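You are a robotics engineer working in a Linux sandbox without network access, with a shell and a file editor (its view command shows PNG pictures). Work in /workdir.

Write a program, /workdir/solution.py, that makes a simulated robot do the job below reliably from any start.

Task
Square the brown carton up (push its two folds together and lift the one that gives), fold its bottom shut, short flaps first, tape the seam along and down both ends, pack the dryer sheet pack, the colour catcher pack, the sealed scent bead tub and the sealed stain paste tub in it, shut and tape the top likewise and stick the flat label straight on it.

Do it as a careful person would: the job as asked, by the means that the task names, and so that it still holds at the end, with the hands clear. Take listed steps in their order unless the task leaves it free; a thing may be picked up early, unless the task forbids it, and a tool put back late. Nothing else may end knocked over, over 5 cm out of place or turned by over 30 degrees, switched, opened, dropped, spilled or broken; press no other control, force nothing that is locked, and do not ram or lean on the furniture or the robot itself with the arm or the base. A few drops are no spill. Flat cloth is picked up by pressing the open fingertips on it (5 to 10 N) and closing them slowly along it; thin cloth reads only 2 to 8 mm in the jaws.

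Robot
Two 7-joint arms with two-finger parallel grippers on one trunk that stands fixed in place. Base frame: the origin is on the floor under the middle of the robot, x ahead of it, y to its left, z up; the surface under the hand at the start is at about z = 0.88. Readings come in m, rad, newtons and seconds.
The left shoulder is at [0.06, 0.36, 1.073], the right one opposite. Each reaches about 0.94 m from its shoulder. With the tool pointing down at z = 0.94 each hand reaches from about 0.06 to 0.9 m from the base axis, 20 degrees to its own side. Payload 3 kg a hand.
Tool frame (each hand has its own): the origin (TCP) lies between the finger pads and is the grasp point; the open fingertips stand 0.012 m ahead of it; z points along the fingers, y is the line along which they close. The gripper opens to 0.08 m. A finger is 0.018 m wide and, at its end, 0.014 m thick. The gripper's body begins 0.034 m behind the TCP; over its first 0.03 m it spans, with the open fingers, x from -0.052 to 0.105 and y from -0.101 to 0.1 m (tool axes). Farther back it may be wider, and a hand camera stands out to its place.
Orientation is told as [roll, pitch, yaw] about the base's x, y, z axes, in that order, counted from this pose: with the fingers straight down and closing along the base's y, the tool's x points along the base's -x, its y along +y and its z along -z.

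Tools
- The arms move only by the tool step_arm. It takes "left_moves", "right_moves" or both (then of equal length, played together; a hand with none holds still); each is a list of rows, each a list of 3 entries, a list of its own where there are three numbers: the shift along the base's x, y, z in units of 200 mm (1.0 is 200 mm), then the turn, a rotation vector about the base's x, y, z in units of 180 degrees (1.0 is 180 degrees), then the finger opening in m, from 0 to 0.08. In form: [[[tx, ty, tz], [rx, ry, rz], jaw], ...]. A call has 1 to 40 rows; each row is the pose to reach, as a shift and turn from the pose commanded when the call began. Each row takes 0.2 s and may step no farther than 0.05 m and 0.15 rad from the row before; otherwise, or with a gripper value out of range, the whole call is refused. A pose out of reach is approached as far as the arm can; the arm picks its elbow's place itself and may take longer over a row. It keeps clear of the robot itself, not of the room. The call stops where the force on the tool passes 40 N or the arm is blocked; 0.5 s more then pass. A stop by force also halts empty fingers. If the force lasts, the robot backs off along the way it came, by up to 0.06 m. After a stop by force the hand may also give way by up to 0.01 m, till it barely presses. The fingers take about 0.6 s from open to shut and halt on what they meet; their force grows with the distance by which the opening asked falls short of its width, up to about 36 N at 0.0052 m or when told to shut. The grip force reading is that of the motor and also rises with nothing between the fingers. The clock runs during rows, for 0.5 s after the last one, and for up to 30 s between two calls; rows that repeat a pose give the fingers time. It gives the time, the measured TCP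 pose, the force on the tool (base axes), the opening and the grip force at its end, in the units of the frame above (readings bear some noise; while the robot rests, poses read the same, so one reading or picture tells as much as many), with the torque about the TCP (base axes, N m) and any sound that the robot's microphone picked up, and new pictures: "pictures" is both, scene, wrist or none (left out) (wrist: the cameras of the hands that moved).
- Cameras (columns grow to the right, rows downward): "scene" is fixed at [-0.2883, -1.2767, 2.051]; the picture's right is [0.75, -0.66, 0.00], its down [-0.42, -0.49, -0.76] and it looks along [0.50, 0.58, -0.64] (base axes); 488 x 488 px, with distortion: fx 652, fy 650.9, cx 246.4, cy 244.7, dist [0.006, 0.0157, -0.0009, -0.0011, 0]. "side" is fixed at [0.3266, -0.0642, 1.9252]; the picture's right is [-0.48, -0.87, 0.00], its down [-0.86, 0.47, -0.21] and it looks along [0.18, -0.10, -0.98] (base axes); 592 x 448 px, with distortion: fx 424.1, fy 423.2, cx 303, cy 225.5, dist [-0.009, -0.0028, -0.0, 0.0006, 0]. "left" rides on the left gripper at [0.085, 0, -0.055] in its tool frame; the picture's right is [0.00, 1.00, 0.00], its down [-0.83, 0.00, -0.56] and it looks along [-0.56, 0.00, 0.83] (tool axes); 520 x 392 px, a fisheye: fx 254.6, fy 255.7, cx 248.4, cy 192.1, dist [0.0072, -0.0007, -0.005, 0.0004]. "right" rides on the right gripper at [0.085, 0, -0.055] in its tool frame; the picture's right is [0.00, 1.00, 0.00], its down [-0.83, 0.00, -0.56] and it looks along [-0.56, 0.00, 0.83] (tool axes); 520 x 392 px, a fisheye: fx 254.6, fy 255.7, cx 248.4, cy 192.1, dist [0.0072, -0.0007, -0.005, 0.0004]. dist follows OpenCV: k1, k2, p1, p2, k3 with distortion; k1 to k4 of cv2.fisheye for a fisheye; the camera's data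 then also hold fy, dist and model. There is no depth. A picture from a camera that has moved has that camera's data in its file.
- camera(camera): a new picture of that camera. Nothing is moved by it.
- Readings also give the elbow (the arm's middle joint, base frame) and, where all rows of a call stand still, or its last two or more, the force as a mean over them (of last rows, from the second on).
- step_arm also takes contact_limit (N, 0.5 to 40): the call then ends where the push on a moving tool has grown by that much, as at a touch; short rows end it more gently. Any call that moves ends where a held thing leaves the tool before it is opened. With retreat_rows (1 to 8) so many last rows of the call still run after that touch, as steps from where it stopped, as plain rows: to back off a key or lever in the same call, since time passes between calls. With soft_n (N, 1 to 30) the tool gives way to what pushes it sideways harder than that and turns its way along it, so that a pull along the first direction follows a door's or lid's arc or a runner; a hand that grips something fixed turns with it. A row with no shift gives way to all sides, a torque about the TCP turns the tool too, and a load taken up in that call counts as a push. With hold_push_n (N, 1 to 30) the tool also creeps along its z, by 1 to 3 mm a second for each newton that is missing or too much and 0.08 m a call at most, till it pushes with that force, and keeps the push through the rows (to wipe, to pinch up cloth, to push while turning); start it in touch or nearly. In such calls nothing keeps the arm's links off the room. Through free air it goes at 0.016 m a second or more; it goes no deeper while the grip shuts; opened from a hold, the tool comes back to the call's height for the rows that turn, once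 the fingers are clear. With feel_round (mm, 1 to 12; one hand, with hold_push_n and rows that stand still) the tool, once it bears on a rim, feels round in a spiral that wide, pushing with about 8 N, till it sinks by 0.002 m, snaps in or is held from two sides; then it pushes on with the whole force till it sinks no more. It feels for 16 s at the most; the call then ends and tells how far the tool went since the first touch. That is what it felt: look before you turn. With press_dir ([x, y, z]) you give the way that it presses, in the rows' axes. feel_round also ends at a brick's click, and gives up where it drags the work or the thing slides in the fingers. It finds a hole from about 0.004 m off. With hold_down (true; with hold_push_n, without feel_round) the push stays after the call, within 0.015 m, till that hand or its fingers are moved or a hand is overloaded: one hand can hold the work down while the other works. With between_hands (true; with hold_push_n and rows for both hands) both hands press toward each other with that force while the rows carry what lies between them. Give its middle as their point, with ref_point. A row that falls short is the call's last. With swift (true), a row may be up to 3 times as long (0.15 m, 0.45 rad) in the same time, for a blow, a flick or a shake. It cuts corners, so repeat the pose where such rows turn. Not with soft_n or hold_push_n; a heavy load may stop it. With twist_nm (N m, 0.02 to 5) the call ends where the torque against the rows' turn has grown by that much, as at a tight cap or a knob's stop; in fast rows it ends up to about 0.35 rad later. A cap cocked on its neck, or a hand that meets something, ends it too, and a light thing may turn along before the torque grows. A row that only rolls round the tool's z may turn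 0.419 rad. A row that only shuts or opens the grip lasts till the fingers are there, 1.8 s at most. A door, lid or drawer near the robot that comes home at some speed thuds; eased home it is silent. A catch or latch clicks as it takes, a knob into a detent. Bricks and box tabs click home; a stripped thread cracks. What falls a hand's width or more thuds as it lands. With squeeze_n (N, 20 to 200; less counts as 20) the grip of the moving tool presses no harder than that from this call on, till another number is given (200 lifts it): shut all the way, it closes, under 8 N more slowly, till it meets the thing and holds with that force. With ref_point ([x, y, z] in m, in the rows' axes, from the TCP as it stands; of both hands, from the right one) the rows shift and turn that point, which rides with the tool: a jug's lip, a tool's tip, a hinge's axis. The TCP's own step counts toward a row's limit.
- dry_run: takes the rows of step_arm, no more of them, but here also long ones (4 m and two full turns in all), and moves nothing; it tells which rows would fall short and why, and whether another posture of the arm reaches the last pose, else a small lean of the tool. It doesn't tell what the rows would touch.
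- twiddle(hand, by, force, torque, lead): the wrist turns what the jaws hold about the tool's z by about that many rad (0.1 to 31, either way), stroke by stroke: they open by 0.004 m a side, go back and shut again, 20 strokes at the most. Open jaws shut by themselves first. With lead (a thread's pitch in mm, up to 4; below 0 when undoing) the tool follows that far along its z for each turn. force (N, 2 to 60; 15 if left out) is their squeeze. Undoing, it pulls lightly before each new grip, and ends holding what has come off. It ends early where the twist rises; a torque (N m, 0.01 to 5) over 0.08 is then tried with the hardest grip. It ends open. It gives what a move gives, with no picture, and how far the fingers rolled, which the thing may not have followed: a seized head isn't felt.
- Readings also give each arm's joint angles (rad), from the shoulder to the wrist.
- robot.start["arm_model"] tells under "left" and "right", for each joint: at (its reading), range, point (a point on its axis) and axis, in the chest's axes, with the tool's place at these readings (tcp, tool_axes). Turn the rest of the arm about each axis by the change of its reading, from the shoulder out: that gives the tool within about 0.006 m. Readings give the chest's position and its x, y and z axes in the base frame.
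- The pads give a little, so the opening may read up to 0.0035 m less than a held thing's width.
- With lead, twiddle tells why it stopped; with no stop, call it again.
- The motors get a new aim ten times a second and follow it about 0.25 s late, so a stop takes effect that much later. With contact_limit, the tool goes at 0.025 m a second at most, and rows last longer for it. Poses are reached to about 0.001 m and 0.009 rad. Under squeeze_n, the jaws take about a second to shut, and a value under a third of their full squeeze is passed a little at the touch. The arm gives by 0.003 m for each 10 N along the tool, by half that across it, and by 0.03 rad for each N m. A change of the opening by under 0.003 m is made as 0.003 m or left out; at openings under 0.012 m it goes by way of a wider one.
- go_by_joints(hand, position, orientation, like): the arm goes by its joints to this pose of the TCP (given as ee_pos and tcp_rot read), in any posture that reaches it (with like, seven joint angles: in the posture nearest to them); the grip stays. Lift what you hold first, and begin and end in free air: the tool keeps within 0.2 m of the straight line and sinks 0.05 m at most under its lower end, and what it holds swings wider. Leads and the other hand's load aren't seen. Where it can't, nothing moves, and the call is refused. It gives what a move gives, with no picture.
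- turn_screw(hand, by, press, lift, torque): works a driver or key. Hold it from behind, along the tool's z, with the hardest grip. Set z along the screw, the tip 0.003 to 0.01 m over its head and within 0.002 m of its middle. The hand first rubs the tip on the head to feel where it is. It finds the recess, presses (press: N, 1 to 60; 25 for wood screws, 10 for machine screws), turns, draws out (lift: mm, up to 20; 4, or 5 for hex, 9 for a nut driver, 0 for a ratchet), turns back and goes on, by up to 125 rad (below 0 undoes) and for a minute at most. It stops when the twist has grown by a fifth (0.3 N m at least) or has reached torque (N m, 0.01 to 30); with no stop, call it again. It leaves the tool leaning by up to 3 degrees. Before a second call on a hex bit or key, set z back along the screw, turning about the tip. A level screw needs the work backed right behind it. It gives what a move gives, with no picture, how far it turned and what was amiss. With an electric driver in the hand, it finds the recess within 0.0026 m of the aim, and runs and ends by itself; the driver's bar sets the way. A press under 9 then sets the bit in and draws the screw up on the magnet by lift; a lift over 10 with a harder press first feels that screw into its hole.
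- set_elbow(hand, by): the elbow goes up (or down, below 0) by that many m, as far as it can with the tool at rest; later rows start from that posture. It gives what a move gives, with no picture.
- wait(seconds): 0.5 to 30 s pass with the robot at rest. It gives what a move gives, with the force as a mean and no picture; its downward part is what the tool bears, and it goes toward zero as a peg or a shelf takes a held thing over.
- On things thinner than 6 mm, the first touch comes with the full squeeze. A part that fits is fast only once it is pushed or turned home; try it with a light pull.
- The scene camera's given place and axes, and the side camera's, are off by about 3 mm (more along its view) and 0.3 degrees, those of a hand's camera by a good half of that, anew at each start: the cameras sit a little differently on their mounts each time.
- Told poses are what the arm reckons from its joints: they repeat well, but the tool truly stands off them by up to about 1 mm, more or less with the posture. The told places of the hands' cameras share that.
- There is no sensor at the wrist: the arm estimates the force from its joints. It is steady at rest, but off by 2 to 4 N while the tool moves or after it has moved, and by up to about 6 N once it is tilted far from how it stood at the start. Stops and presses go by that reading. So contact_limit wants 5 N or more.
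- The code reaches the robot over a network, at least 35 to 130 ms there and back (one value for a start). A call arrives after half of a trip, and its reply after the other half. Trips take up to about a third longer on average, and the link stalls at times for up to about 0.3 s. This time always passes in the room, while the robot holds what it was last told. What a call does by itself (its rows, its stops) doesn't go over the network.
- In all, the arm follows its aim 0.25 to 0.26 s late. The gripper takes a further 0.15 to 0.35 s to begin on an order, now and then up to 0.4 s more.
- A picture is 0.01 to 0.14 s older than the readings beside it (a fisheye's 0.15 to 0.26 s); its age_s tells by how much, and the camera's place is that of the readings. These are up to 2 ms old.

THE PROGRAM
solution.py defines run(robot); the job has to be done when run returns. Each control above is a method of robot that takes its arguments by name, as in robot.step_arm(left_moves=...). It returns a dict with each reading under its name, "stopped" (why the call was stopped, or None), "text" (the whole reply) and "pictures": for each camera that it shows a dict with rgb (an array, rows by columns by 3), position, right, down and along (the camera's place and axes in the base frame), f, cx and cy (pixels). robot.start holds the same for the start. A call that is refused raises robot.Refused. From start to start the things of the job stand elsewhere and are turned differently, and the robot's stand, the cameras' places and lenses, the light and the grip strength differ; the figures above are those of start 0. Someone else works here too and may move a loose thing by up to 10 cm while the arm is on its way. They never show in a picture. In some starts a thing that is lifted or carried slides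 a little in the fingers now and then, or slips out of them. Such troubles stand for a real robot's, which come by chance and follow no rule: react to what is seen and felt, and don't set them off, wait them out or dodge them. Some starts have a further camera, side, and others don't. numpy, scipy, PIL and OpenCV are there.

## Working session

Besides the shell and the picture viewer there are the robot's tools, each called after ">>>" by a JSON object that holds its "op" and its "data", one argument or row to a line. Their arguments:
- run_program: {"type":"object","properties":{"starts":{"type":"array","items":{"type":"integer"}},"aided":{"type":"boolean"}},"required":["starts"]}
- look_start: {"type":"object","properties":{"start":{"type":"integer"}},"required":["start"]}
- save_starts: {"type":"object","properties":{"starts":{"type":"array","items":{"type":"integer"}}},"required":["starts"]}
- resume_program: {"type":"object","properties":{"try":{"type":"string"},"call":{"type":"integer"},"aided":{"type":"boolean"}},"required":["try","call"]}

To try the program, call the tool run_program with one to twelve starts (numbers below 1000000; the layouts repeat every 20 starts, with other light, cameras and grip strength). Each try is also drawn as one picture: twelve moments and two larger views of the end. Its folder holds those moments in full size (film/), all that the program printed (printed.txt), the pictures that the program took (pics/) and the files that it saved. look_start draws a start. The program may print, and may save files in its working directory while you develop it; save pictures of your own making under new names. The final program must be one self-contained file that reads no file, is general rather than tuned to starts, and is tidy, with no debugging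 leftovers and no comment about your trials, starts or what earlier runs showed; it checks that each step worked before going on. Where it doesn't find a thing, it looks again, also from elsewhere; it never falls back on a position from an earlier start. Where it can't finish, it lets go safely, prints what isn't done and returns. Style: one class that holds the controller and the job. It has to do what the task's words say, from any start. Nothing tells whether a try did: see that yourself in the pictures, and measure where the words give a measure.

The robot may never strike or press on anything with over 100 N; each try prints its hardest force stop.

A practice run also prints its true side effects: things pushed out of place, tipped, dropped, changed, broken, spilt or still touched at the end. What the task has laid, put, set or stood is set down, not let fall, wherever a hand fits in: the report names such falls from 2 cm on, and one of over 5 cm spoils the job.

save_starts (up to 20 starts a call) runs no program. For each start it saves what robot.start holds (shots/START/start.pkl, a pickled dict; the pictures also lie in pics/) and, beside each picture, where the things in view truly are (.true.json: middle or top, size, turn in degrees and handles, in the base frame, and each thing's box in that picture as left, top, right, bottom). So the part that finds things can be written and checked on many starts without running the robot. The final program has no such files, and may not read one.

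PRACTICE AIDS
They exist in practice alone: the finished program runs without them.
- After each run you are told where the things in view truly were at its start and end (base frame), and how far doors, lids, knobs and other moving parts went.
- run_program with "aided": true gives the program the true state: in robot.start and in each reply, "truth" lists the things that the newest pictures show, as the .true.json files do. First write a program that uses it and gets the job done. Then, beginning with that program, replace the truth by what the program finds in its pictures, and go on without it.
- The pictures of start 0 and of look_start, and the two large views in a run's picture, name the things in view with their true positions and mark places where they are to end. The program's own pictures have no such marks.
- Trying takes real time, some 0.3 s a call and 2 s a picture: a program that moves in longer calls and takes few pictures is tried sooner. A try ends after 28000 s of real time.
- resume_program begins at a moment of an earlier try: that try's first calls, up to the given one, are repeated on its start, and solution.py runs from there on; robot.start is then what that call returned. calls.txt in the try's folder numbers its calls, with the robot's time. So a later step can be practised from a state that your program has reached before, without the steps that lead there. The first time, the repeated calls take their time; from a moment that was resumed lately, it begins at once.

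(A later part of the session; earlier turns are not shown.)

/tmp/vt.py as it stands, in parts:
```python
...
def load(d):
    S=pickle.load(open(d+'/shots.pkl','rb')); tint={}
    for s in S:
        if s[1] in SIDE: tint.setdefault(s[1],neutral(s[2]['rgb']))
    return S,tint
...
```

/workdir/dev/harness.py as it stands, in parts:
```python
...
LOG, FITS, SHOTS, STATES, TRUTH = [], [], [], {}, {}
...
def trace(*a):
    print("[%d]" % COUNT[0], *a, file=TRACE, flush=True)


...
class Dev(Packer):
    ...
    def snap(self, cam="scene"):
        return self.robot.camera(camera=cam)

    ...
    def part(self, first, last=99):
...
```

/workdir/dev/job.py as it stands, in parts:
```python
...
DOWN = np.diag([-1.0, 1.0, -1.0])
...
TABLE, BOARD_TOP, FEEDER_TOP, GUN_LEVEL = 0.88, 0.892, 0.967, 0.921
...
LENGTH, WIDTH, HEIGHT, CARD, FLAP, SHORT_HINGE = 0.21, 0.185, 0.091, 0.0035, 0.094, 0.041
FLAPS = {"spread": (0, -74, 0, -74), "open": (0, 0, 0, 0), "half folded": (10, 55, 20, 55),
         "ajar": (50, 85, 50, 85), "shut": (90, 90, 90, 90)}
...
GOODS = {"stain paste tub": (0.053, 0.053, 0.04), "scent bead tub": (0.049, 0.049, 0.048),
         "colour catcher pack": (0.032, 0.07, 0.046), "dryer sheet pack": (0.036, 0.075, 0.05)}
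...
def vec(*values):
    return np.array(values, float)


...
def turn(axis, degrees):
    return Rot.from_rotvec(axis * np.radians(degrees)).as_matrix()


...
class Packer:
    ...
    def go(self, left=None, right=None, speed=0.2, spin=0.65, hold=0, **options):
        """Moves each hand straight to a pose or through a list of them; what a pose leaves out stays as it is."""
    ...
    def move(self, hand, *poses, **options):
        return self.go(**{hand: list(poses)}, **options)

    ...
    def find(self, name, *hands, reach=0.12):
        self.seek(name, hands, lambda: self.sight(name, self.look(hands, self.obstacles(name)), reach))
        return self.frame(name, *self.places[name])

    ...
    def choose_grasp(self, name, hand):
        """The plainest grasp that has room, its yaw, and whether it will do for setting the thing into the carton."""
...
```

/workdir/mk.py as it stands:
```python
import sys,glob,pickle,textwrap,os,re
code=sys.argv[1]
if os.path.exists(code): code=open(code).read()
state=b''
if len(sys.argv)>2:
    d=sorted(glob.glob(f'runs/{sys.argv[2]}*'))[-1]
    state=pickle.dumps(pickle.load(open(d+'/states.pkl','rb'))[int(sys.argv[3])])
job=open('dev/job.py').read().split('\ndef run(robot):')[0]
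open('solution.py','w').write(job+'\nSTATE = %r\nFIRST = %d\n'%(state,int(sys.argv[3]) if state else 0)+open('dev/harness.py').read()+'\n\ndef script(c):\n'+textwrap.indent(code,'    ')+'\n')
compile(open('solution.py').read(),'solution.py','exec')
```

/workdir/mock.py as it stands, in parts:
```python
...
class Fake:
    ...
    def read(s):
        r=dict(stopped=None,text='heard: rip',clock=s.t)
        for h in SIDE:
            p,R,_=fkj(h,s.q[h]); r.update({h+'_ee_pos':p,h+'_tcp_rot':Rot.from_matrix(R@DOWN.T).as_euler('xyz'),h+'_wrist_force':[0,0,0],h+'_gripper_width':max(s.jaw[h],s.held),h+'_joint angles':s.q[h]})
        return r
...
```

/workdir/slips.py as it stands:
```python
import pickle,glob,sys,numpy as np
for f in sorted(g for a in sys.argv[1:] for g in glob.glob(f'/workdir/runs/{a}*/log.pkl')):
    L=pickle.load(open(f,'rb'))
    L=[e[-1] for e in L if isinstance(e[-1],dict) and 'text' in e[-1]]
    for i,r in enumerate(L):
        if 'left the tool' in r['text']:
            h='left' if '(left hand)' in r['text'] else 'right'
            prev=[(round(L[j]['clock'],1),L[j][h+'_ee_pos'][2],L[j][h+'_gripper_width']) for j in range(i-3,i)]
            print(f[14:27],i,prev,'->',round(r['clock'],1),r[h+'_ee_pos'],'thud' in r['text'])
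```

```bash
cd /workdir; sed -i "s/and 'text' in e\[-1\]\]/and 'clock' in e[-1]]/" slips.py; python3 slips.py 073 | cut -c1-170; sed -n '/^\[8[0-9]\]/p;/^\[9[0-9]\]/p' runs/073_start30/trace.txt | cut -c1-150; echo; sed -n '/^\[23[2-9]\]/p' runs/073_start27/trace.txt | cut -c1-170;  grep "ERR dryer" runs/073_start27/trace.txt | cut -c1-100 | tail -7; grep -A1 "dryer sheet pack \[" runs/073_start30/trace.txt | grep -E "FIT|ERR" | cut -c1-130 | sed -n '9,32p'
```

```text
073_start27/l 159 [(490.7, 0.924, 0.0751), (493.6, 0.9241, 0.0522), (495.2, 0.9644, 0.0522)] -> 496.8 [0.3921, 0.0627, 1.0806] True
073_start27/l 175 [(527.7, 0.9611, 0.054), (530.1, 0.9371, 0.054), (532.7, 0.9372, 0.0311)] -> 534.0 [0.4703, 0.1133, 0.9682] False
073_start30/l 65 [(208.9, 0.9205, 0.0437), (210.8, 0.9204, 0.022), (212.4, 0.961, 0.022)] -> 213.7 [0.504, -0.6436, 1.0706] False
073_start30/l 213 [(602.6, 0.9609, 0.0581), (604.9, 0.9371, 0.0581), (607.1, 0.9374, 0.035)] -> 608.8 [0.5207, 0.1226, 0.9769] False
073_start30/l 224 [(625.8, 0.9372, 0.0578), (628.0, 0.9374, 0.035), (629.6, 0.9774, 0.035)] -> 631.3 [0.5229, 0.1122, 1.0789] False
073_start30/l 235 [(647.1, 0.9371, 0.0581), (649.4, 0.9372, 0.0353), (651.0, 0.9772, 0.0353)] -> 652.6 [0.5199, 0.1122, 1.0793] False
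073_start34/l 158 [(470.5, 0.9492, 0.075), (472.5, 0.9246, 0.075), (474.9, 0.9242, 0.0521)] -> 476.1 [0.4886, 0.1644, 0.9564] False
[80] FIT#16 take_gun:717/pick:418 red [ 0.5053 -0.6417  0.4688] match 0.71 0.4s
[80]    ERR tape gun [-0.2  1.8] 0.5 tilt 0 z 0.921
[81] take_gun:717/pick:424 t=209 r F[3, 1, 1] w43.7 
[82] take_gun:717/pick:427 t=211 r F[4, 0, 1] w22.0 
[83] tape_end:737/take_gun:718 t=212 r F[1, -1, -3] w22.0 
[84] tape_end:737/take_gun:719 t=214 r F[3, -1, 1] w0.0 stopped in row 4 (right hand): the held thing left the tool; the commanded pose is now the mea
[84] LET GO NoneType: None
[86] let_go:1118/let_go:940 t=215 l F[0, 0, -2] w79.8 r F[3, 0, 0] w16.0 
[87] let_go:1118/let_go:942 t=216 l F[0, 0, -2] w79.8 r F[1, -1, 0] w16.0 
[88]  t=218 l F[0, 1, -1] w79.8 r F[1, -1, 2] w79.8 
[89] relax:294 t=219 l F[0, -1, -2] w79.8 
[90] relax:294 t=222 r F[4, 3, 3] w79.8 
[91] relax:295/stand_back:289 t=224 l F[-1, 1, -2] w79.8 r F[2, 1, 4] w79.8 
[93] FIT#17 tape_end:736 card [ 0.5308 -0.2587 42.375   1.     53.125  83.     53.     83.125 ] match 0.68 0.5s
[93]    ERR carton True [ 1.7 -1.8  0.5] 0.4 tilt 90 bBf=51 bw=90 fBf=51 lBf=88 lw=90 rBf=88 rw=90
[94] tape_end:737/take_gun:714 t=228 r F[3, -1, 2] w79.8 
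[95] FIT#18 tape_end:737/take_gun:715 red [ 0.4872 -0.6732  5.1562] match 0.80 0.3s
[95]    ERR tape gun [-1.  -0.8] 0.2 tilt 0 z 0.921
[96] tape_end:737/take_gun:716 t=230 r F[0, 2, 0] w79.8 
[97] take_gun:717/pick:417 t=231 r F[1, 0, 1] w43.7 
[98] FIT#19 take_gun:717/pick:418 red [ 0.489  -0.672   5.3125] match 0.77 0.5s
[98]    ERR tape gun [0.8 0.4] 0.3 tilt 0 z 0.921
[99] take_gun:717/pick:417 t=232 r F[1, 0, 3] w43.7 

[232] pack_one:833/pick:417 t=547 l F[1, 0, 0] w57.7 
[233] FIT#50 pack_one:833/pick:418 dryer sheet pack [ 0.471   0.2266 -0.9375] match 0.73 0.4s
[233]    ERR dryer sheet pack [1.  1.6] -0.9 tilt 0 z 0.917
[234] pack_one:833/pick:417 t=549 l F[1, 1, 2] w57.7 
[235] FIT#51 pack_one:833/pick:418 dryer sheet pack [0.471  0.2275 0.625 ] match 0.59 0.5s
[235]    ERR dryer sheet pack [1.  2.5] 0.6 tilt 0 z 0.917
[236] pack_one:833/pick:417 t=550 l F[1, 1, 0] w57.7 
[237] FIT#52 pack_one:833/pick:418 dryer sheet pack [ 0.4706  0.2275 -0.3125] match 0.61 0.4s
[237]    ERR dryer sheet pack [0.6 2.5] -0.3 tilt 0 z 0.917
[238] pack_one:833/pick:424 t=552 l F[1, 0, 0] w57.7 stopped in row 1 (left hand): the force on the tool changed by as much as was asked; the commanded pose now lies on t
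[238] LET GO RuntimeError: the fingers do not get round the dryer sheet pack
[237]    ERR dryer sheet pack [0.6 2.5] -0.3 tilt 0 z 0.917
[301]    ERR dryer sheet pack [0.4 1. ] 1.1 tilt 0 z 0.917
[303]    ERR dryer sheet pack [0.8 2.2] -1.1 tilt 0 z 0.917
[305]    ERR dryer sheet pack [0.8 3.1] -0.5 tilt 0 z 0.917
[307]    ERR dryer sheet pack [0.8 2.5] -0.3 tilt 0 z 0.917
[316]    ERR dryer sheet pack [-0.5 -0.5] 0.4 tilt 0 z 0.912
[324]    ERR dryer sheet pack [ 1.2 -1.8] -1.2 tilt 0 z 0.912
[272] FIT#60 pack_one:833/pick:418 dryer sheet pack [0.5205 0.1235 0.    ] match 0.65 0.4s
[272]    ERR dryer sheet pack [ 0.5 -1.5] 0.0 tilt 0 z 0.917
[281] FIT#61 pack:873/pack_one:830 dryer sheet pack [ 0.5222  0.1224 -1.5625] match 0.80 0.4s
[281]    ERR dryer sheet pack [ 1.2 -1.6] -1.6 tilt 0 z 0.917
[283] FIT#62 pack_one:833/pick:418 dryer sheet pack [ 0.5224  0.1224 -0.3125] match 0.73 0.4s
[283]    ERR dryer sheet pack [ 1.4 -1.6] -0.3 tilt 0 z 0.917
[285] FIT#63 pack_one:833/pick:418 dryer sheet pack [ 0.5222  0.1203 -1.0938] match 0.62 0.4s
[285]    ERR dryer sheet pack [ 1.2 -3.7] -1.1 tilt 0 z 0.917
[287] FIT#64 pack_one:833/pick:418 dryer sheet pack [ 0.522   0.1218 -1.0938] match 0.63 0.5s
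[287]    ERR dryer sheet pack [ 1.  -2.2] -1.1 tilt 0 z 0.917
[297] FIT#65 pack:873/pack_one:830 dryer sheet pack [0.5197 0.1216 0.1562] match 0.81 0.4s
[297]    ERR dryer sheet pack [ 0.7 -1.4] -0.8 tilt 0 z 0.917
[299] FIT#66 pack_one:833/pick:418 dryer sheet pack [0.5197 0.1216 0.3125] match 0.75 0.4s
[299]    ERR dryer sheet pack [ 0.7 -1.4] -0.7 tilt 0 z 0.917
[301] FIT#67 pack_one:833/pick:418 dryer sheet pack [0.5192 0.1203 1.875 ] match 0.65 0.4s
[301]    ERR dryer sheet pack [ 0.2 -2.7] 0.9 tilt 0 z 0.917
[303] FIT#68 pack_one:833/pick:418 dryer sheet pack [0.5192 0.122  0.9375] match 0.67 0.4s
[303]    ERR dryer sheet pack [ 0.2 -1. ] -0.1 tilt 0 z 0.917
[313] FIT#69 pack:873/pack_one:830 dryer sheet pack [ 0.3992  0.002  45.9375] match 0.00 0.5s
[315] FIT#70 pack:873/pack_one:830 dryer sheet pack [0.6392 0.062  0.9375] match 0.00 0.4s
[317] FIT#71 pack:873/pack_one:830 dryer sheet pack [0.3992 0.002  0.9375] match 0.00 0.3s
[319] FIT#72 pack:873/pack_one:830 dryer sheet pack [0.6392 0.082  0.9375] match 0.00 0.4s
[325] FIT#73 pack:873/pack_one:830 dryer sheet pack [ 0.3992  0.002  45.9375] match 0.00 0.5s
[327] FIT#74 pack:873/pack_one:830 dryer sheet pack [0.6459 0.082  0.9375] match 0.00 0.4s
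```

```bash
cd /workdir; python3 - <<'EOF'
import pickle,cv2,numpy as np
S=pickle.load(open('runs/073_start30/shots.pkl','rb'))
print([(i,s[0].split()[0],s[1][0]) for i,s in enumerate(S) if int(s[0].split()[0])>295 or int(s[0].split()[0]) in (85,)])
pick=[s for s in S if int(s[0].split()[0]) in (85,297,308,313,317,371)]
ims=[cv2.resize(s[2]['rgb'],(520,392)) if s[1]!='scene' else cv2.resize(s[2]['rgb'],(520,392)) for s in pick]
ims+= [0*ims[0]]*(6-len(ims))
cv2.imwrite('v/m.png',np.vstack([np.hstack(ims[:3]),np.hstack(ims[3:])])[...,::-1])
EOF
```

```text
[(18, '85', 's'), (67, '297', 'r'), (68, '299', 'r'), (69, '301', 'r'), (70, '303', 'r'), (71, '308', 's'), (72, '313', 'r'), (73, '315', 'r'), (74, '317', 'r'), (75, '319', 'r'), (76, '320', 's'), (77, '325', 'r'), (78, '327', 'r'), (79, '329', 'r'), (80, '331', 'r'), (81, '332', 's'), (82, '337', 'r'), (83, '339', 'r'), (84, '341', 'r'), (85, '343', 'r'), (86, '344', 's'), (87, '352', 'l'), (88, '353', 'r'), (89, '355', 'l'), (90, '356', 'r'), (91, '358', 'l'), (92, '359', 'r'), (93, '361', 'l'), (94, '362', 'r'), (95, '363', 's'), (96, '370', 'l'), (97, '371', 'r'), (98, '373', 'l'), (99, '375', 'l'), (100, '377', 'l'), (101, '379', 'l'), (102, '381', 'l'), (103, '382', 's'), (104, '389', 'l'), (105, '390', 'r'), (106, '392', 'l'), (107, '394', 'l'), (108, '396', 'l'), (109, '398', 'l'), (110, '399', 's')]
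```

View /workdir/v/m.png

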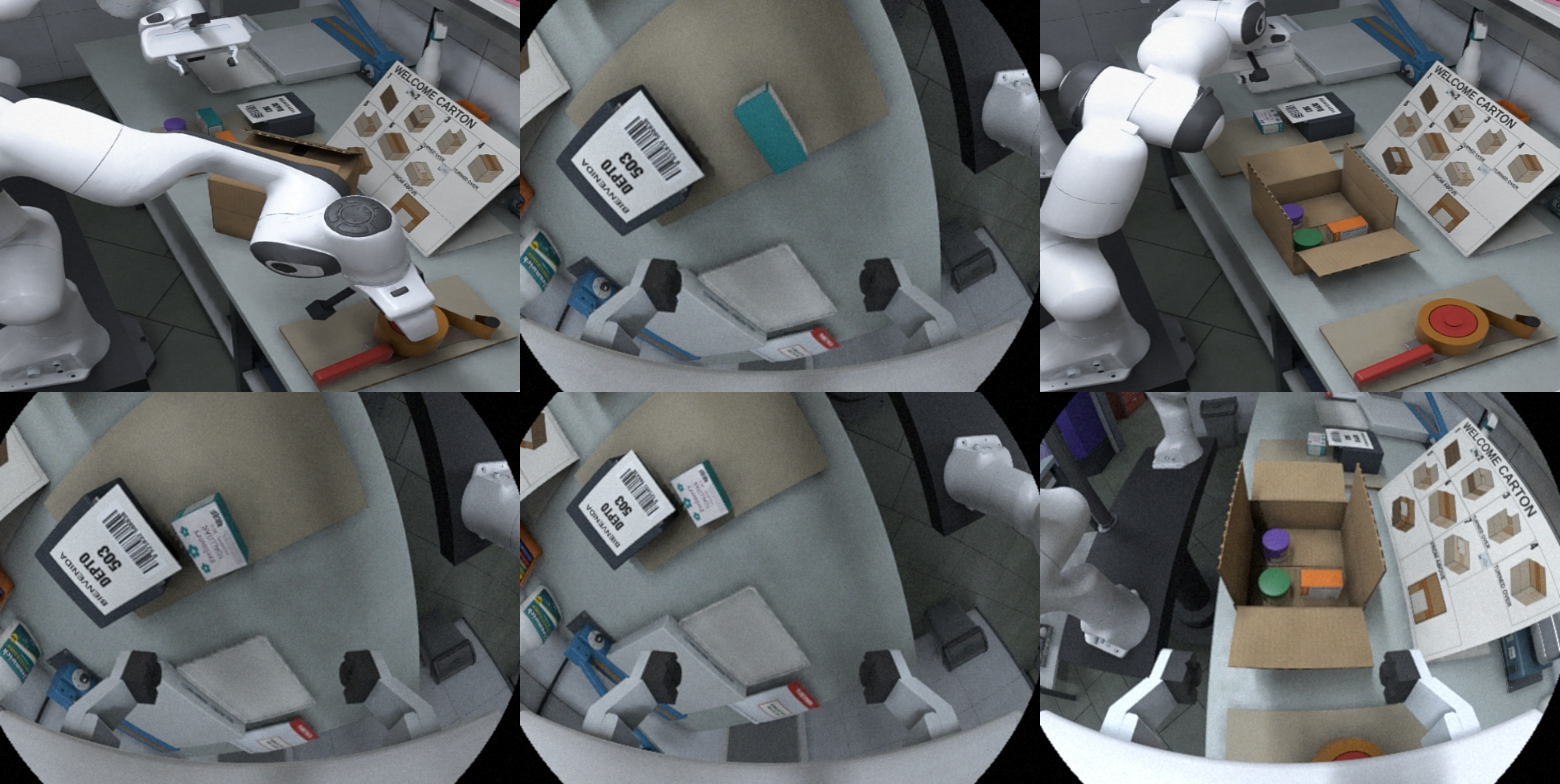

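```bash
cd /workdir
grep -E "^\[2(0[89]|1[0-2]|2[5-9]|3[01])\].*(FIT|ERR)" runs/073_start27/trace.txt | cut -c1-130; grep "FIT.*scent" runs/073_start27/trace.txt | cut -c1-130 | sed -n 5,7p; python3 - <<'EOF'
import pickle
L=pickle.load(open('/workdir/runs/073_start27/log.pkl','rb'))
print(L[237][2]['left_ee_pos'], [l for l in L[237][2]['text'].split('\n') if not l.startswith(('right_','chest','left_'))])
EOF
cat > /tmp/s_tip.py <<'EOF'
c.tries = 1
c.part(0, 0)
rng = np.random.default_rng(int(1e4 * c.robot.start["left_ee_pos"][0]))
c.centre, c.below, c.flaps = c.spot + vec(0, -0.3, 0.047), CARD / 2, vec(*FLAPS["spread"])
c.go(left=(c.spot + vec(-0.01, 0.34, 0.26), turn(Y, 5) @ DOWN))
for name in GOODS:
    c.places.setdefault(name, c.places["label"] - 0.14 * X)
    c.find(name, "left", reach=0.16)
homes = dict(c.places)
for name in GOODS:
    try:
        c.move("left", (vec(*c.places[name][:2], TABLE + 0.2), turn(Z, -60) @ DOWN, 0.08))
        grasp, yaw, direct = c.choose_grasp(name, "left")
        p, R, jaw = c.pick("left", name, grasp, (0.11,), squeeze=20)
        if "tub" in name:
            q = p + vec(0.0, 0.03 * np.sign(p[1] - c.places["label"][1]), 0.012)
            c.move("left", (p + 0.012 * Z,), (q, turn(Z, rng.uniform(-30, 30) - 20) @ turn(Y, 56) @ DOWN), speed=0.05)
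        else:
            q = p + vec(rng.uniform(-0.02, 0.02), rng.uniform(0, 0.09) * np.sign(p[1] - c.places["label"][1]), 0.03)
            c.move("left", (p + 0.03 * Z,), (q, turn(Z, rng.uniform(-40, 40)) @ turn(Y, -52) @ R), speed=0.05)
        c.move("left", (None, None, 0.08), hold=3)
    except RuntimeError as e:
        print(e)
    c.move("left", (vec(*c.aim["left"][0][:2], TABLE + 0.2), None, 0.08))
c.go(left=(c.spot + vec(-0.01, 0.34, 0.26), turn(Y, 5) @ DOWN))
trace("VIEWS", len(SHOTS))
c.snap("left")
T = dict(TRUTH)
for name in GOODS:
    t = [v for k, v in T.items() if k.endswith(name)][0]
    p = vec(*t["centre"])
    print(name, t["centre"], t["yaw"], t["tilt"])
    if p[2] < 0.8:
        continue
    for z, yaw in ((TABLE + 0.22, -60), (p[2] + 0.125, -90), (p[2] + 0.075, -90), (TABLE + 0.2, 0)):
        c.move("left", (vec(*p[:2], z), turn(Z, yaw) @ DOWN, 0.075))
        c.snap("left")
EOF
python3 mk.py /tmp/s_tip.py
```

```text
[208] FIT#43 pack_one:833/pick:418 scent bead tub [0.3898 0.2258 0.625 ] match 0.66 0.2s
[208]    ERR scent bead tub [-0.2  0.8] -89.4 tilt 0 z 0.916
[210] FIT#44 pack_one:833/pick:418 scent bead tub [0.3988 0.2322 0.625 ] match 0.58 0.3s
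[210]    ERR scent bead tub [-16.2  -9.8] 89.6 tilt 0 z 0.916
[231] FIT#49 pack:873/pack_one:830 dryer sheet pack [0.471  0.225  1.5625] match 0.79 0.4s
[231]    ERR dryer sheet pack [ 1. -0.] 1.6 tilt 0 z 0.917
[263] FIT#58 pack:873/pack_one:830 scent bead tub [0.4138 0.2435 0.625 ] match 0.74 0.2s
[265] FIT#59 pack_one:833/pick:418 scent bead tub [0.4142 0.2433 0.625 ] match 0.65 0.2s
[267] FIT#60 pack_one:833/pick:418 scent bead tub [0.4142 0.2429 0.625 ] match 0.57 0.2s
[0.4719, 0.2267, 0.952] ['clock: 552.4', "left joints allow a turn about the tool's z of: [2.269, -4.189]", "stopped in row 1 (left hand): the force on the tool changed by as much as was asked; the commanded pose now lies on the row's line, as far along as the tool got"]
```

>>> {"op": "run_program", "data": {
  "starts": [42,43,46,47,48,52],
  "aided": true
}}

```text
start 42: the program ran to its end; ended at 117 s after 72 calls; force stops 1, the hardest at 40 N; side effects: none; picture: runs/074_start42/film.png
truly, at the start (base frame, m): brown carton middle [0.535, -0.235, 0.882], turned -90.0 degrees; dryer sheet pack middle [0.52, 0.075, 0.917], turned -90.0 degrees; brown carton inside top [0.495, -0.235, 0.976], turned -90.0 degrees; colour catcher pack middle [0.52, -0.035, 0.915], turned -90.0 degrees; sealed scent bead tub middle [0.44, 0.075, 0.916], turned -90.0 degrees; sealed stain paste tub middle [0.44, -0.035, 0.912], turned -90.0 degrees; flat label middle [0.64, 0.02, 0.967], turned -90.0 degrees; label feeder middle [0.666, 0.02, 0.929], turned -90.0 degrees; supplies work board middle [0.565, 0.02, 0.886], turned -90.0 degrees; weighing tray middle [0.68, 0.37, 0.886], turned -90.0 degrees; brown carton back wall middle [0.535, -0.42, 0.892], turned to 178.0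 degrees (shut 90.0, open 0.0); brown carton back bottom flap middle [0.443, -0.42, 0.892], turned to 0.0 degrees (shut 90.0, open 0.0); brown carton back top flap middle [0.628, -0.42, 0.892], turned to 0.0 degrees (shut 90.0, open 0.0); brown carton left wall middle [0.535, -0.222, 0.889], turned to 2.0 degrees (shut 90.0, open 0.0); brown carton left bottom flap middle [0.446, -0.222, 0.889], turned to 0.0 degrees (shut 90.0, open 0.0); brown carton front bottom flap middle [0.443, -0.235, 0.882], turned to 0.0 degrees (shut 90.0, open 0.0)
truly, at the end (base frame, m): brown carton middle [0.535, -0.235, 0.882], turned -90.0 degrees; dryer sheet pack middle [0.544, 0.162, 0.911], turned -91.0 degrees; brown carton inside top [0.495, -0.235, 0.976], turned -90.0 degrees; colour catcher pack middle [0.53, -0.05, 0.915], turned -87.0 degrees; sealed scent bead tub middle [0.441, 0.087, 0.916], turned -123.0 degrees; sealed stain paste tub middle [0.444, -0.07, 0.918], turned -136.0 degrees; flat label middle [0.64, 0.02, 0.967], turned -90.0 degrees; supplies work board middle [0.565, 0.02, 0.886], turned -90.0 degrees; label feeder middle [0.666, 0.02, 0.929], turned -90.0 degrees; weighing tray middle [0.68, 0.37, 0.886], turned -90.0 degrees; brown carton back bottom flap middle [0.443, -0.42, 0.892], turned to 0.0 degrees (shut 90.0, open 0.0); brown carton back wall middle [0.535, -0.42, 0.892], turned to 178.0 degrees (shut 90.0, open 0.0); red tape gun middle [0.549, -0.649, 0.921], turned 0.0 degrees; brown carton back top flap middle [0.628, -0.42, 0.892], turned to 0.0 degrees (shut 90.0, open 0.0); tape gun work board middle [0.555, -0.65, 0.886], turned -90.0 degrees; brown carton left wall middle [0.535, -0.222, 0.889], turned to 2.0 degrees (shut 90.0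, open 0.0)
truly, parts that move: brown carton back wall turns from 90 (shut) to 0 (open) degrees: 178 at the start, 178 to 178 on the way, 178 at the end; brown carton back bottom flap turns from 90 (shut) to 0 (open) degrees: 0 at the start, 0 to 0 on the way, 0 at the end; brown carton back top flap turns from 90 (shut) to 0 (open) degrees: 0 at the start, 0 to 0 on the way, 0 at the end; brown carton left wall turns from 90 (shut) to 0 (open) degrees: 2 at the start, 2 to 2 on the way, 2 at the end; brown carton left bottom flap turns from 90 (shut) to 0 (open) degrees: 0 at the start, 0 to 0 on the way, 0 at the end; brown carton front bottom flap turns from 90 (shut) to 0 (open) degrees: 0 at the start, 0 to 0 on the way, 0 at the end; brown carton left top flap turns from 90 (shut) to 0 (open) degrees: 0 at the start, 0 to 0 on the way, 0 at the end; brown carton front top flap turns from 90 (shut) to 0 (open) degrees: 0 at the start, 0 to 0 on the way, 0 at the end
Done.
stopped in row 10 (left hand): the force on the tool passed its limit at 40 N (the readings are from after the stop); the commanded pose is now the measured one
stain paste tub [0.444, -0.07, 0.918] -136.0 89
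scent bead tub [0.441, 0.087, 0.916] -123.0 89
colour catcher pack [0.53, -0.05, 0.915] -87.0 0
dryer sheet pack [0.544, 0.162, 0.911] -91.0 11

start 43: the program ran to its end; ended at 126 s after 72 calls; force stops 1, the hardest at 60 N; side effects: none; picture: runs/074_start43/film.png
truly, at the start (base frame, m): brown carton middle [0.581, -0.13, 0.882], turned -94.0 degrees; dryer sheet pack middle [0.584, 0.227, 0.917], turned -90.0 degrees; brown carton inside top [0.541, -0.128, 0.976], turned -94.0 degrees; colour catcher pack middle [0.583, 0.117, 0.915], turned -90.0 degrees; sealed scent bead tub middle [0.504, 0.227, 0.916], turned -90.0 degrees; sealed stain paste tub middle [0.503, 0.117, 0.912], turned -90.0 degrees; flat label middle [0.703, 0.171, 0.967], turned -90.0 degrees; brown carton back top flap middle [0.662, -0.321, 0.892], turned to 0.0 degrees (shut 90.0, open 0.0); brown carton back wall middle [0.569, -0.315, 0.892], turned to 178.0 degrees (shut 90.0, open 0.0); supplies work board middle [0.628, 0.171, 0.886], turned -90.0 degrees; brown carton back bottom flap middle [0.477, -0.309, 0.892], turned to 0.0 degrees (shut 90.0, open 0.0); label feeder middle [0.729, 0.171, 0.929], turned -90.0 degrees; brown carton front top flap middle [0.673, -0.136, 0.882], turned to 0.0 degrees (shut 90.0, open 0.0); brown carton left top flap middle [0.67, -0.123, 0.889], turned to 0.0 degrees (shut 90.0, open 0.0); carton leaflet middle [0.856, -0.166, 1.013], turned -90.0 degrees; brown carton left wall middle [0.582, -0.118, 0.889], turned to 2.0 degrees (shut 90.0, open 0.0)
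truly, at the end (base frame, m): brown carton middle [0.581, -0.13, 0.882], turned -94.0 degrees; dryer sheet pack middle [0.606, 0.256, 0.917], turned -94.0 degrees; brown carton inside top [0.541, -0.128, 0.976], turned -94.0 degrees; colour catcher pack middle [0.62, 0.039, 0.911], turned -57.0 degrees; sealed scent bead tub middle [0.514, 0.247, 0.916], turned -96.0 degrees; sealed stain paste tub middle [0.511, 0.086, 0.918], turned -131.0 degrees; flat label middle [0.703, 0.171, 0.967], turned -90.0 degrees; supplies work board middle [0.628, 0.172, 0.886], turned -90.0 degrees; label feeder middle [0.729, 0.171, 0.929], turned -90.0 degrees; weighing tray middle [0.73, 0.52, 0.886], turned -90.0 degrees; red tape gun middle [0.601, -0.538, 0.921], turned 10.0 degrees; tape gun work board middle [0.607, -0.538, 0.886], turned -80.0 degrees; brown carton back bottom flap middle [0.477, -0.309, 0.892], turned to 0.0 degrees (shut 90.0, open 0.0); brown carton back wall middle [0.569, -0.315, 0.892], turned to 178.0 degrees (shut 90.0, open 0.0); brown carton left wall middle [0.582, -0.118, 0.889], turned to 2.0 degrees (shut 90.0, open 0.0); brown carton left top flap middle [0.67, -0.123, 0.889], turned to 0.0 degrees (shut 90.0, open 0.0)
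truly, parts that move: brown carton back top flap turns from 90 (shut) to 0 (open) degrees: 0 at the start, 0 to 0 on the way, 0 at the end; brown carton back wall turns from 90 (shut) to 0 (open) degrees: 178 at the start, 178 to 178 on the way, 178 at the end; brown carton back bottom flap turns from 90 (shut) to 0 (open) degrees: 0 at the start, 0 to 0 on the way, 0 at the end; brown carton front top flap turns from 90 (shut) to 0 (open) degrees: 0 at the start, 0 to 0 on the way, 0 at the end; brown carton left top flap turns from 90 (shut) to 0 (open) degrees: 0 at the start, 0 to 0 on the way, 0 at the end; brown carton left wall turns from 90 (shut) to 0 (open) degrees: 2 at the start, 2 to 2 on the way, 2 at the end; brown carton left bottom flap turns from 90 (shut) to 0 (open) degrees: 0 at the start, 0 to 0 on the way, 0 at the end; brown carton front bottom flap turns from 90 (shut) to 0 (open) degrees: 0 at the start, 0 to 0 on the way, 0 at the end
Done.
stopped in row 11 (left hand): the force on the tool passed its limit at 60 N (the readings are from after the stop); the commanded pose is now the measured one
stain paste tub [0.511, 0.086, 0.918] -131.0 89
scent bead tub [0.514, 0.247, 0.916] -96.0 89
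colour catcher pack [0.62, 0.039, 0.911] -57.0 12
dryer sheet pack [0.606, 0.256, 0.917] -94.0 0

start 46: the program ran to its end; ended at 120 s after 71 calls; force stops 2, the hardest at 82 N; side effects: none; picture: runs/074_start46/film.png
truly, at the start (base frame, m): brown carton middle [0.521, -0.093, 0.882], turned -81.0 degrees; dryer sheet pack middle [0.52, 0.225, 0.917], turned -90.0 degrees; brown carton inside top [0.482, -0.099, 0.976], turned -81.0 degrees; colour catcher pack middle [0.52, 0.115, 0.915], turned -90.0 degrees; sealed scent bead tub middle [0.44, 0.225, 0.916], turned -90.0 degrees; sealed stain paste tub middle [0.44, 0.115, 0.912], turned -90.0 degrees; flat label middle [0.64, 0.17, 0.967], turned -90.0 degrees; brown carton back wall middle [0.55, -0.276, 0.892], turned to 178.0 degrees (shut 90.0, open 0.0); brown carton back top flap middle [0.642, -0.261, 0.892], turned to 0.0 degrees (shut 90.0, open 0.0); brown carton right wall middle [0.552, -0.288, 0.885], turned to 2.0 degrees (shut 90.0, open 0.0); brown carton right top flap middle [0.64, -0.274, 0.885], turned to -0.0 degrees (shut 90.0, open 0.0); brown carton back bottom flap middle [0.459, -0.29, 0.892], turned to 0.0 degrees (shut 90.0, open 0.0); carton leaflet middle [0.806, -0.166, 1.013], turned -90.0 degrees; brown carton right bottom flap middle [0.465, -0.302, 0.885], turned to -0.0 degrees (shut 90.0, open 0.0); brown carton left wall middle [0.519, -0.081, 0.889], turned to 2.0 degrees (shut 90.0, open 0.0); brown carton left top flap middle [0.607, -0.067, 0.889], turned to 0.0 degrees (shut 90.0, open 0.0)
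truly, at the end (base frame, m): brown carton middle [0.521, -0.093, 0.882], turned -81.0 degrees; dryer sheet pack middle [0.537, 0.311, 0.912], turned -62.0 degrees; brown carton inside top [0.482, -0.099, 0.976], turned -81.0 degrees; colour catcher pack middle [0.549, 0.073, 0.915], turned -67.0 degrees; sealed scent bead tub middle [0.447, 0.246, 0.916], turned -114.0 degrees; sealed stain paste tub middle [0.409, 0.076, 0.912], turned -35.0 degrees; flat label middle [0.64, 0.17, 0.967], turned -90.0 degrees; supplies work board middle [0.565, 0.17, 0.886], turned -90.0 degrees; label feeder middle [0.666, 0.17, 0.929], turned -90.0 degrees; weighing tray middle [0.68, 0.52, 0.886], turned -90.0 degrees; red tape gun middle [0.537, -0.481, 0.921], turned 1.0 degrees; tape gun work board middle [0.544, -0.481, 0.886], turned -89.0 degrees; brown carton back bottom flap middle [0.459, -0.29, 0.892], turned to 0.0 degrees (shut 90.0, open 0.0); brown carton right bottom flap middle [0.465, -0.302, 0.885], turned to -0.0 degrees (shut 90.0, open 0.0); brown carton back wall middle [0.55, -0.276, 0.892], turned to 178.0 degrees (shut 90.0, open 0.0); brown carton right wall middle [0.552, -0.288, 0.885], turned to 2.0 degrees (shut 90.0, open 0.0)
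truly, parts that move: brown carton back wall turns from 90 (shut) to 0 (open) degrees: 178 at the start, 178 to 178 on the way, 178 at the end; brown carton back top flap turns from 90 (shut) to 0 (open) degrees: 0 at the start, 0 to 0 on the way, 0 at the end; brown carton right wall turns from 90 (shut) to 0 (open) degrees: 2 at the start, 2 to 2 on the way, 2 at the end; brown carton right top flap turns from 90 (shut) to 0 (open) degrees: -0 at the start, -0 to -0 on the way, -0 at the end; brown carton back bottom flap turns from 90 (shut) to 0 (open) degrees: 0 at the start, 0 to 0 on the way, 0 at the end; brown carton right bottom flap turns from 90 (shut) to 0 (open) degrees: -0 at the start, -0 to -0 on the way, -0 at the end; brown carton left wall turns from 90 (shut) to 0 (open) degrees: 2 at the start, 2 to 2 on the way, 2 at the end; brown carton left top flap turns from 90 (shut) to 0 (open) degrees: 0 at the start, 0 to 0 on the way, 0 at the end
Done.
stopped in row 11 (left hand): the force on the tool passed its limit at 60 N (the readings are from after the stop); the commanded pose is now the measured one
stopped in row 10 (left hand): the force on the tool passed its limit at 82 N (the readings are from after the stop); the commanded pose is now the measured one
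stain paste tub [0.409, 0.076, 0.912] -35.0 0
scent bead tub [0.447, 0.246, 0.916] -114.0 89
colour catcher pack [0.549, 0.073, 0.915] -67.0 0
dryer sheet pack [0.537, 0.311, 0.912] -62.0 10

start 47: the program ran to its end; ended at 113 s after 70 calls; force stops 2, the hardest at 54 N; side effects: none; picture: runs/074_start47/film.png
truly, at the start (base frame, m): brown carton middle [0.463, -0.067, 0.882], turned -89.0 degrees; dryer sheet pack middle [0.47, 0.225, 0.917], turned -90.0 degrees; brown carton inside top [0.423, -0.067, 0.976], turned -89.0 degrees; colour catcher pack middle [0.47, 0.115, 0.915], turned -90.0 degrees; sealed scent bead tub middle [0.39, 0.225, 0.916], turned -90.0 degrees; sealed stain paste tub middle [0.39, 0.115, 0.912], turned -90.0 degrees; flat label middle [0.59, 0.17, 0.967], turned -90.0 degrees; brown carton left top flap middle [0.551, -0.053, 0.889], turned to 0.0 degrees (shut 90.0, open 0.0); brown carton front top flap middle [0.555, -0.066, 0.882], turned to 0.0 degrees (shut 90.0, open 0.0); brown carton left wall middle [0.462, -0.054, 0.889], turned to 2.0 degrees (shut 90.0, open 0.0); brown carton back top flap middle [0.557, -0.251, 0.892], turned to 0.0 degrees (shut 90.0, open 0.0); brown carton back wall middle [0.464, -0.251, 0.892], turned to 178.0 degrees (shut 90.0, open 0.0); carton leaflet middle [0.756, -0.166, 1.013], turned -90.0 degrees; brown carton right top flap middle [0.553, -0.263, 0.885], turned to -0.0 degrees (shut 90.0, open 0.0); brown carton right wall middle [0.464, -0.264, 0.885], turned to 2.0 degrees (shut 90.0, open 0.0); brown carton left bottom flap middle [0.374, -0.055, 0.889], turned to 0.0 degrees (shut 90.0, open 0.0)
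truly, at the end (base frame, m): brown carton middle [0.463, -0.067, 0.882], turned -89.0 degrees; dryer sheet pack middle [0.473, 0.224, 0.917], turned -88.0 degrees; brown carton inside top [0.423, -0.067, 0.976], turned -89.0 degrees; colour catcher pack middle [0.484, 0.105, 0.915], turned -64.0 degrees; sealed scent bead tub middle [0.398, 0.246, 0.916], turned -129.0 degrees; sealed stain paste tub middle [0.396, 0.081, 0.918], turned -122.0 degrees; flat label middle [0.59, 0.17, 0.967], turned -90.0 degrees; supplies work board middle [0.515, 0.17, 0.886], turned -90.0 degrees; label feeder middle [0.616, 0.17, 0.929], turned -90.0 degrees; brown carton left wall middle [0.462, -0.054, 0.889], turned to 2.0 degrees (shut 90.0, open 0.0); brown carton left top flap middle [0.551, -0.053, 0.889], turned to 0.0 degrees (shut 90.0, open 0.0); red tape gun middle [0.491, -0.547, 0.921], turned 5.0 degrees; brown carton left bottom flap middle [0.374, -0.055, 0.889], turned to 0.0 degrees (shut 90.0, open 0.0); brown carton front top flap middle [0.555, -0.066, 0.882], turned to 0.0 degrees (shut 90.0, open 0.0); brown carton front bottom flap middle [0.37, -0.067, 0.882], turned to 0.0 degrees (shut 90.0, open 0.0); tape gun work board middle [0.497, -0.546, 0.886], turned -85.0 degrees
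truly, parts that move: brown carton left top flap turns from 90 (shut) to 0 (open) degrees: 0 at the start, 0 to 0 on the way, 0 at the end; brown carton front top flap turns from 90 (shut) to 0 (open) degrees: 0 at the start, 0 to 0 on the way, 0 at the end; brown carton left wall turns from 90 (shut) to 0 (open) degrees: 2 at the start, 2 to 2 on the way, 2 at the end; brown carton back top flap turns from 90 (shut) to 0 (open) degrees: 0 at the start, 0 to 0 on the way, 0 at the end; brown carton back wall turns from 90 (shut) to 0 (open) degrees: 178 at the start, 178 to 178 on the way, 178 at the end; brown carton right top flap turns from 90 (shut) to 0 (open) degrees: -0 at the start, -0 to -0 on the way, -0 at the end; brown carton right wall turns from 90 (shut) to 0 (open) degrees: 2 at the start, 2 to 2 on the way, 2 at the end; brown carton left bottom flap turns from 90 (shut) to 0 (open) degrees: 0 at the start, 0 to 0 on the way, 0 at the end
Done.
stopped in row 10 (left hand): the force on the tool passed its limit at 54 N (the readings are from after the stop); the commanded pose is now the measured one
stopped in row 12 (left hand): the force on the tool passed its limit at 40 N (the readings are from after the stop); the commanded pose is now the measured one
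stopped in row 5 (left hand): the held thing left the tool; the commanded pose is now the measured one
stain paste tub [0.396, 0.081, 0.918] -122.0 89
scent bead tub [0.398, 0.246, 0.916] -129.0 89
colour catcher pack [0.484, 0.105, 0.915] -64.0 0
dryer sheet pack [0.473, 0.224, 0.917] -88.0 0

start 48: the program ran to its end; ended at 125 s after 72 calls; force stops 1, the hardest at 61 N; side effects: none; picture: runs/074_start48/film.png
truly, at the start (base frame, m): brown carton middle [0.654, -0.091, 0.882], turned -88.0 degrees; dryer sheet pack middle [0.62, 0.225, 0.917], turned -90.0 degrees; brown carton inside top [0.614, -0.092, 0.976], turned -88.0 degrees; colour catcher pack middle [0.62, 0.115, 0.915], turned -90.0 degrees; sealed scent bead tub middle [0.54, 0.225, 0.916], turned -90.0 degrees; sealed stain paste tub middle [0.54, 0.115, 0.912], turned -90.0 degrees; flat label middle [0.74, 0.17, 0.967], turned -90.0 degrees; brown carton back bottom flap middle [0.568, -0.279, 0.892], turned to 0.0 degrees (shut 90.0, open 0.0); supplies work board middle [0.665, 0.17, 0.886], turned -90.0 degrees; brown carton back wall middle [0.661, -0.276, 0.892], turned to 178.0 degrees (shut 90.0, open 0.0); label feeder middle [0.766, 0.17, 0.929], turned -90.0 degrees; brown carton left bottom flap middle [0.565, -0.082, 0.889], turned to 0.0 degrees (shut 90.0, open 0.0); brown carton front bottom flap middle [0.561, -0.094, 0.882], turned to 0.0 degrees (shut 90.0, open 0.0); brown carton left wall middle [0.653, -0.078, 0.889], turned to 2.0 degrees (shut 90.0, open 0.0); brown carton back top flap middle [0.753, -0.272, 0.892], turned to 0.0 degrees (shut 90.0, open 0.0); red tape gun middle [0.635, -0.512, 0.921], turned 0.0 degrees
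truly, at the end (base frame, m): brown carton middle [0.654, -0.091, 0.882], turned -88.0 degrees; dryer sheet pack middle [0.587, 0.306, 0.917], turned -62.0 degrees; brown carton inside top [0.614, -0.092, 0.976], turned -88.0 degrees; colour catcher pack middle [0.643, 0.086, 0.915], turned -113.0 degrees; sealed scent bead tub middle [0.548, 0.249, 0.916], turned -103.0 degrees; sealed stain paste tub middle [0.51, 0.082, 0.912], turned -45.0 degrees; flat label middle [0.74, 0.17, 0.967], turned -90.0 degrees; supplies work board middle [0.665, 0.17, 0.886], turned -90.0 degrees; label feeder middle [0.766, 0.17, 0.929], turned -90.0 degrees; weighing tray middle [0.78, 0.52, 0.886], turned -90.0 degrees; red tape gun middle [0.635, -0.512, 0.921], turned 0.0 degrees; tape gun work board middle [0.641, -0.512, 0.886], turned -90.0 degrees; brown carton back bottom flap middle [0.568, -0.279, 0.892], turned to 0.0 degrees (shut 90.0, open 0.0); brown carton left bottom flap middle [0.565, -0.082, 0.889], turned to 0.0 degrees (shut 90.0, open 0.0); brown carton left wall middle [0.653, -0.078, 0.889], turned to 2.0 degrees (shut 90.0, open 0.0); brown carton front bottom flap middle [0.561, -0.094, 0.882], turned to 0.0 degrees (shut 90.0, open 0.0)
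truly, parts that move: brown carton back bottom flap turns from 90 (shut) to 0 (open) degrees: 0 at the start, 0 to 0 on the way, 0 at the end; brown carton back wall turns from 90 (shut) to 0 (open) degrees: 178 at the start, 178 to 178 on the way, 178 at the end; brown carton left bottom flap turns from 90 (shut) to 0 (open) degrees: 0 at the start, 0 to 0 on the way, 0 at the end; brown carton front bottom flap turns from 90 (shut) to 0 (open) degrees: 0 at the start, 0 to 0 on the way, 0 at the end; brown carton left wall turns from 90 (shut) to 0 (open) degrees: 2 at the start, 2 to 2 on the way, 2 at the end; brown carton back top flap turns from 90 (shut) to 0 (open) degrees: 0 at the start, 0 to 0 on the way, 0 at the end; brown carton left top flap turns from 90 (shut) to 0 (open) degrees: 0 at the start, 0 to 0 on the way, 0 at the end; brown carton front top flap turns from 90 (shut) to 0 (open) degrees: 0 at the start, 0 to 0 on the way, 0 at the end
Done.
stopped in row 11 (left hand): the force on the tool passed its limit at 61 N (the readings are from after the stop); the commanded pose is now the measured one
stain paste tub [0.51, 0.082, 0.912] -45.0 0
scent bead tub [0.548, 0.249, 0.916] -103.0 89
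colour catcher pack [0.643, 0.086, 0.915] -113.0 0
dryer sheet pack [0.587, 0.306, 0.917] -62.0 43

start 52: the program ran to its end; ended at 126 s after 72 calls; force stops 1, the hardest at 70 N; side effects: none; picture: runs/074_start52/film.png
truly, at the start (base frame, m): brown carton middle [0.588, -0.122, 0.882], turned -88.0 degrees; dryer sheet pack middle [0.563, 0.227, 0.917], turned -90.0 degrees; brown carton inside top [0.549, -0.124, 0.976], turned -88.0 degrees; colour catcher pack middle [0.564, 0.117, 0.915], turned -90.0 degrees; sealed scent bead tub middle [0.483, 0.227, 0.916], turned -90.0 degrees; sealed stain paste tub middle [0.484, 0.117, 0.912], turned -90.0 degrees; flat label middle [0.683, 0.173, 0.967], turned -90.0 degrees; supplies work board middle [0.608, 0.173, 0.886], turned -90.0 degrees; label feeder middle [0.709, 0.173, 0.929], turned -90.0 degrees; brown carton back bottom flap middle [0.502, -0.31, 0.892], turned to 0.0 degrees (shut 90.0, open 0.0); brown carton right bottom flap middle [0.506, -0.322, 0.885], turned to -0.0 degrees (shut 90.0, open 0.0); brown carton back wall middle [0.594, -0.307, 0.892], turned to 178.0 degrees (shut 90.0, open 0.0); brown carton right wall middle [0.595, -0.32, 0.885], turned to 2.0 degrees (shut 90.0, open 0.0); brown carton left bottom flap middle [0.499, -0.112, 0.889], turned to 0.0 degrees (shut 90.0, open 0.0); brown carton front bottom flap middle [0.496, -0.125, 0.882], turned to 0.0 degrees (shut 90.0, open 0.0); brown carton left wall middle [0.588, -0.11, 0.889], turned to 2.0 degrees (shut 90.0, open 0.0)
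truly, at the end (base frame, m): brown carton middle [0.588, -0.122, 0.882], turned -88.0 degrees; dryer sheet pack middle [0.603, 0.35, 0.898], turned -43.0 degrees; brown carton inside top [0.549, -0.124, 0.976], turned -88.0 degrees; colour catcher pack middle [0.578, 0.029, 0.909], turned -127.0 degrees; sealed scent bead tub middle [0.49, 0.24, 0.916], turned -101.0 degrees; sealed stain paste tub middle [0.454, 0.086, 0.912], turned -51.0 degrees; flat label middle [0.684, 0.173, 0.967], turned -90.0 degrees; label feeder middle [0.71, 0.173, 0.929], turned -90.0 degrees; supplies work board middle [0.609, 0.173, 0.886], turned -90.0 degrees; weighing tray middle [0.73, 0.52, 0.886], turned -90.0 degrees; red tape gun middle [0.589, -0.533, 0.921], turned -6.0 degrees; tape gun work board middle [0.596, -0.534, 0.886], turned -96.0 degrees; brown carton back bottom flap middle [0.502, -0.31, 0.892], turned to 0.0 degrees (shut 90.0, open 0.0); brown carton right bottom flap middle [0.506, -0.322, 0.885], turned to -0.0 degrees (shut 90.0, open 0.0); brown carton back wall middle [0.594, -0.307, 0.892], turned to 178.0 degrees (shut 90.0, open 0.0); brown carton right wall middle [0.595, -0.32, 0.885], turned to 2.0 degrees (shut 90.0, open 0.0)
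truly, parts that move: brown carton back bottom flap turns from 90 (shut) to 0 (open) degrees: 0 at the start, 0 to 0 on the way, 0 at the end; brown carton right bottom flap turns from 90 (shut) to 0 (open) degrees: -0 at the start, -0 to -0 on the way, -0 at the end; brown carton back wall turns from 90 (shut) to 0 (open) degrees: 178 at the start, 178 to 178 on the way, 178 at the end; brown carton right wall turns from 90 (shut) to 0 (open) degrees: 2 at the start, 2 to 2 on the way, 2 at the end; brown carton left bottom flap turns from 90 (shut) to 0 (open) degrees: 0 at the start, 0 to 0 on the way, 0 at the end; brown carton front bottom flap turns from 90 (shut) to 0 (open) degrees: 0 at the start, 0 to 0 on the way, 0 at the end; brown carton left wall turns from 90 (shut) to 0 (open) degrees: 2 at the start, 2 to 2 on the way, 2 at the end; brown carton left top flap turns from 90 (shut) to 0 (open) degrees: 0 at the start, 0 to 0 on the way, 0 at the end
Done.
stopped in row 11 (left hand): the force on the tool passed its limit at 70 N (the readings are from after the stop); the commanded pose is now the measured one
stain paste tub [0.454, 0.086, 0.912] -51.0 0
scent bead tub [0.49, 0.24, 0.916] -101.0 89
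colour catcher pack [0.578, 0.029, 0.909] -127.0 10
dryer sheet pack [0.603, 0.35, 0.898] -43.0 90
```

```bash
cd /workdir; python3 - <<'EOF'
import pickle,cv2,numpy as np,re
def load(s):
    d=f'runs/074_start{s}/'
    S=pickle.load(open(d+'shots.pkl','rb')); k=int(re.search(r'VIEWS (\d+)',open(d+'trace.txt').read()).group(1))
    return S[k:]
A,B=load(42),load(52)
ims=[s[2]['rgb'][0:300,60:460] for s in (A[1],A[3],A[7],B[9],B[11],B[13])]
cv2.imwrite('v/m.png',np.vstack([np.hstack(ims[:3]),np.hstack(ims[3:])])[...,::-1])
EOF
```

```text
(no output)
```

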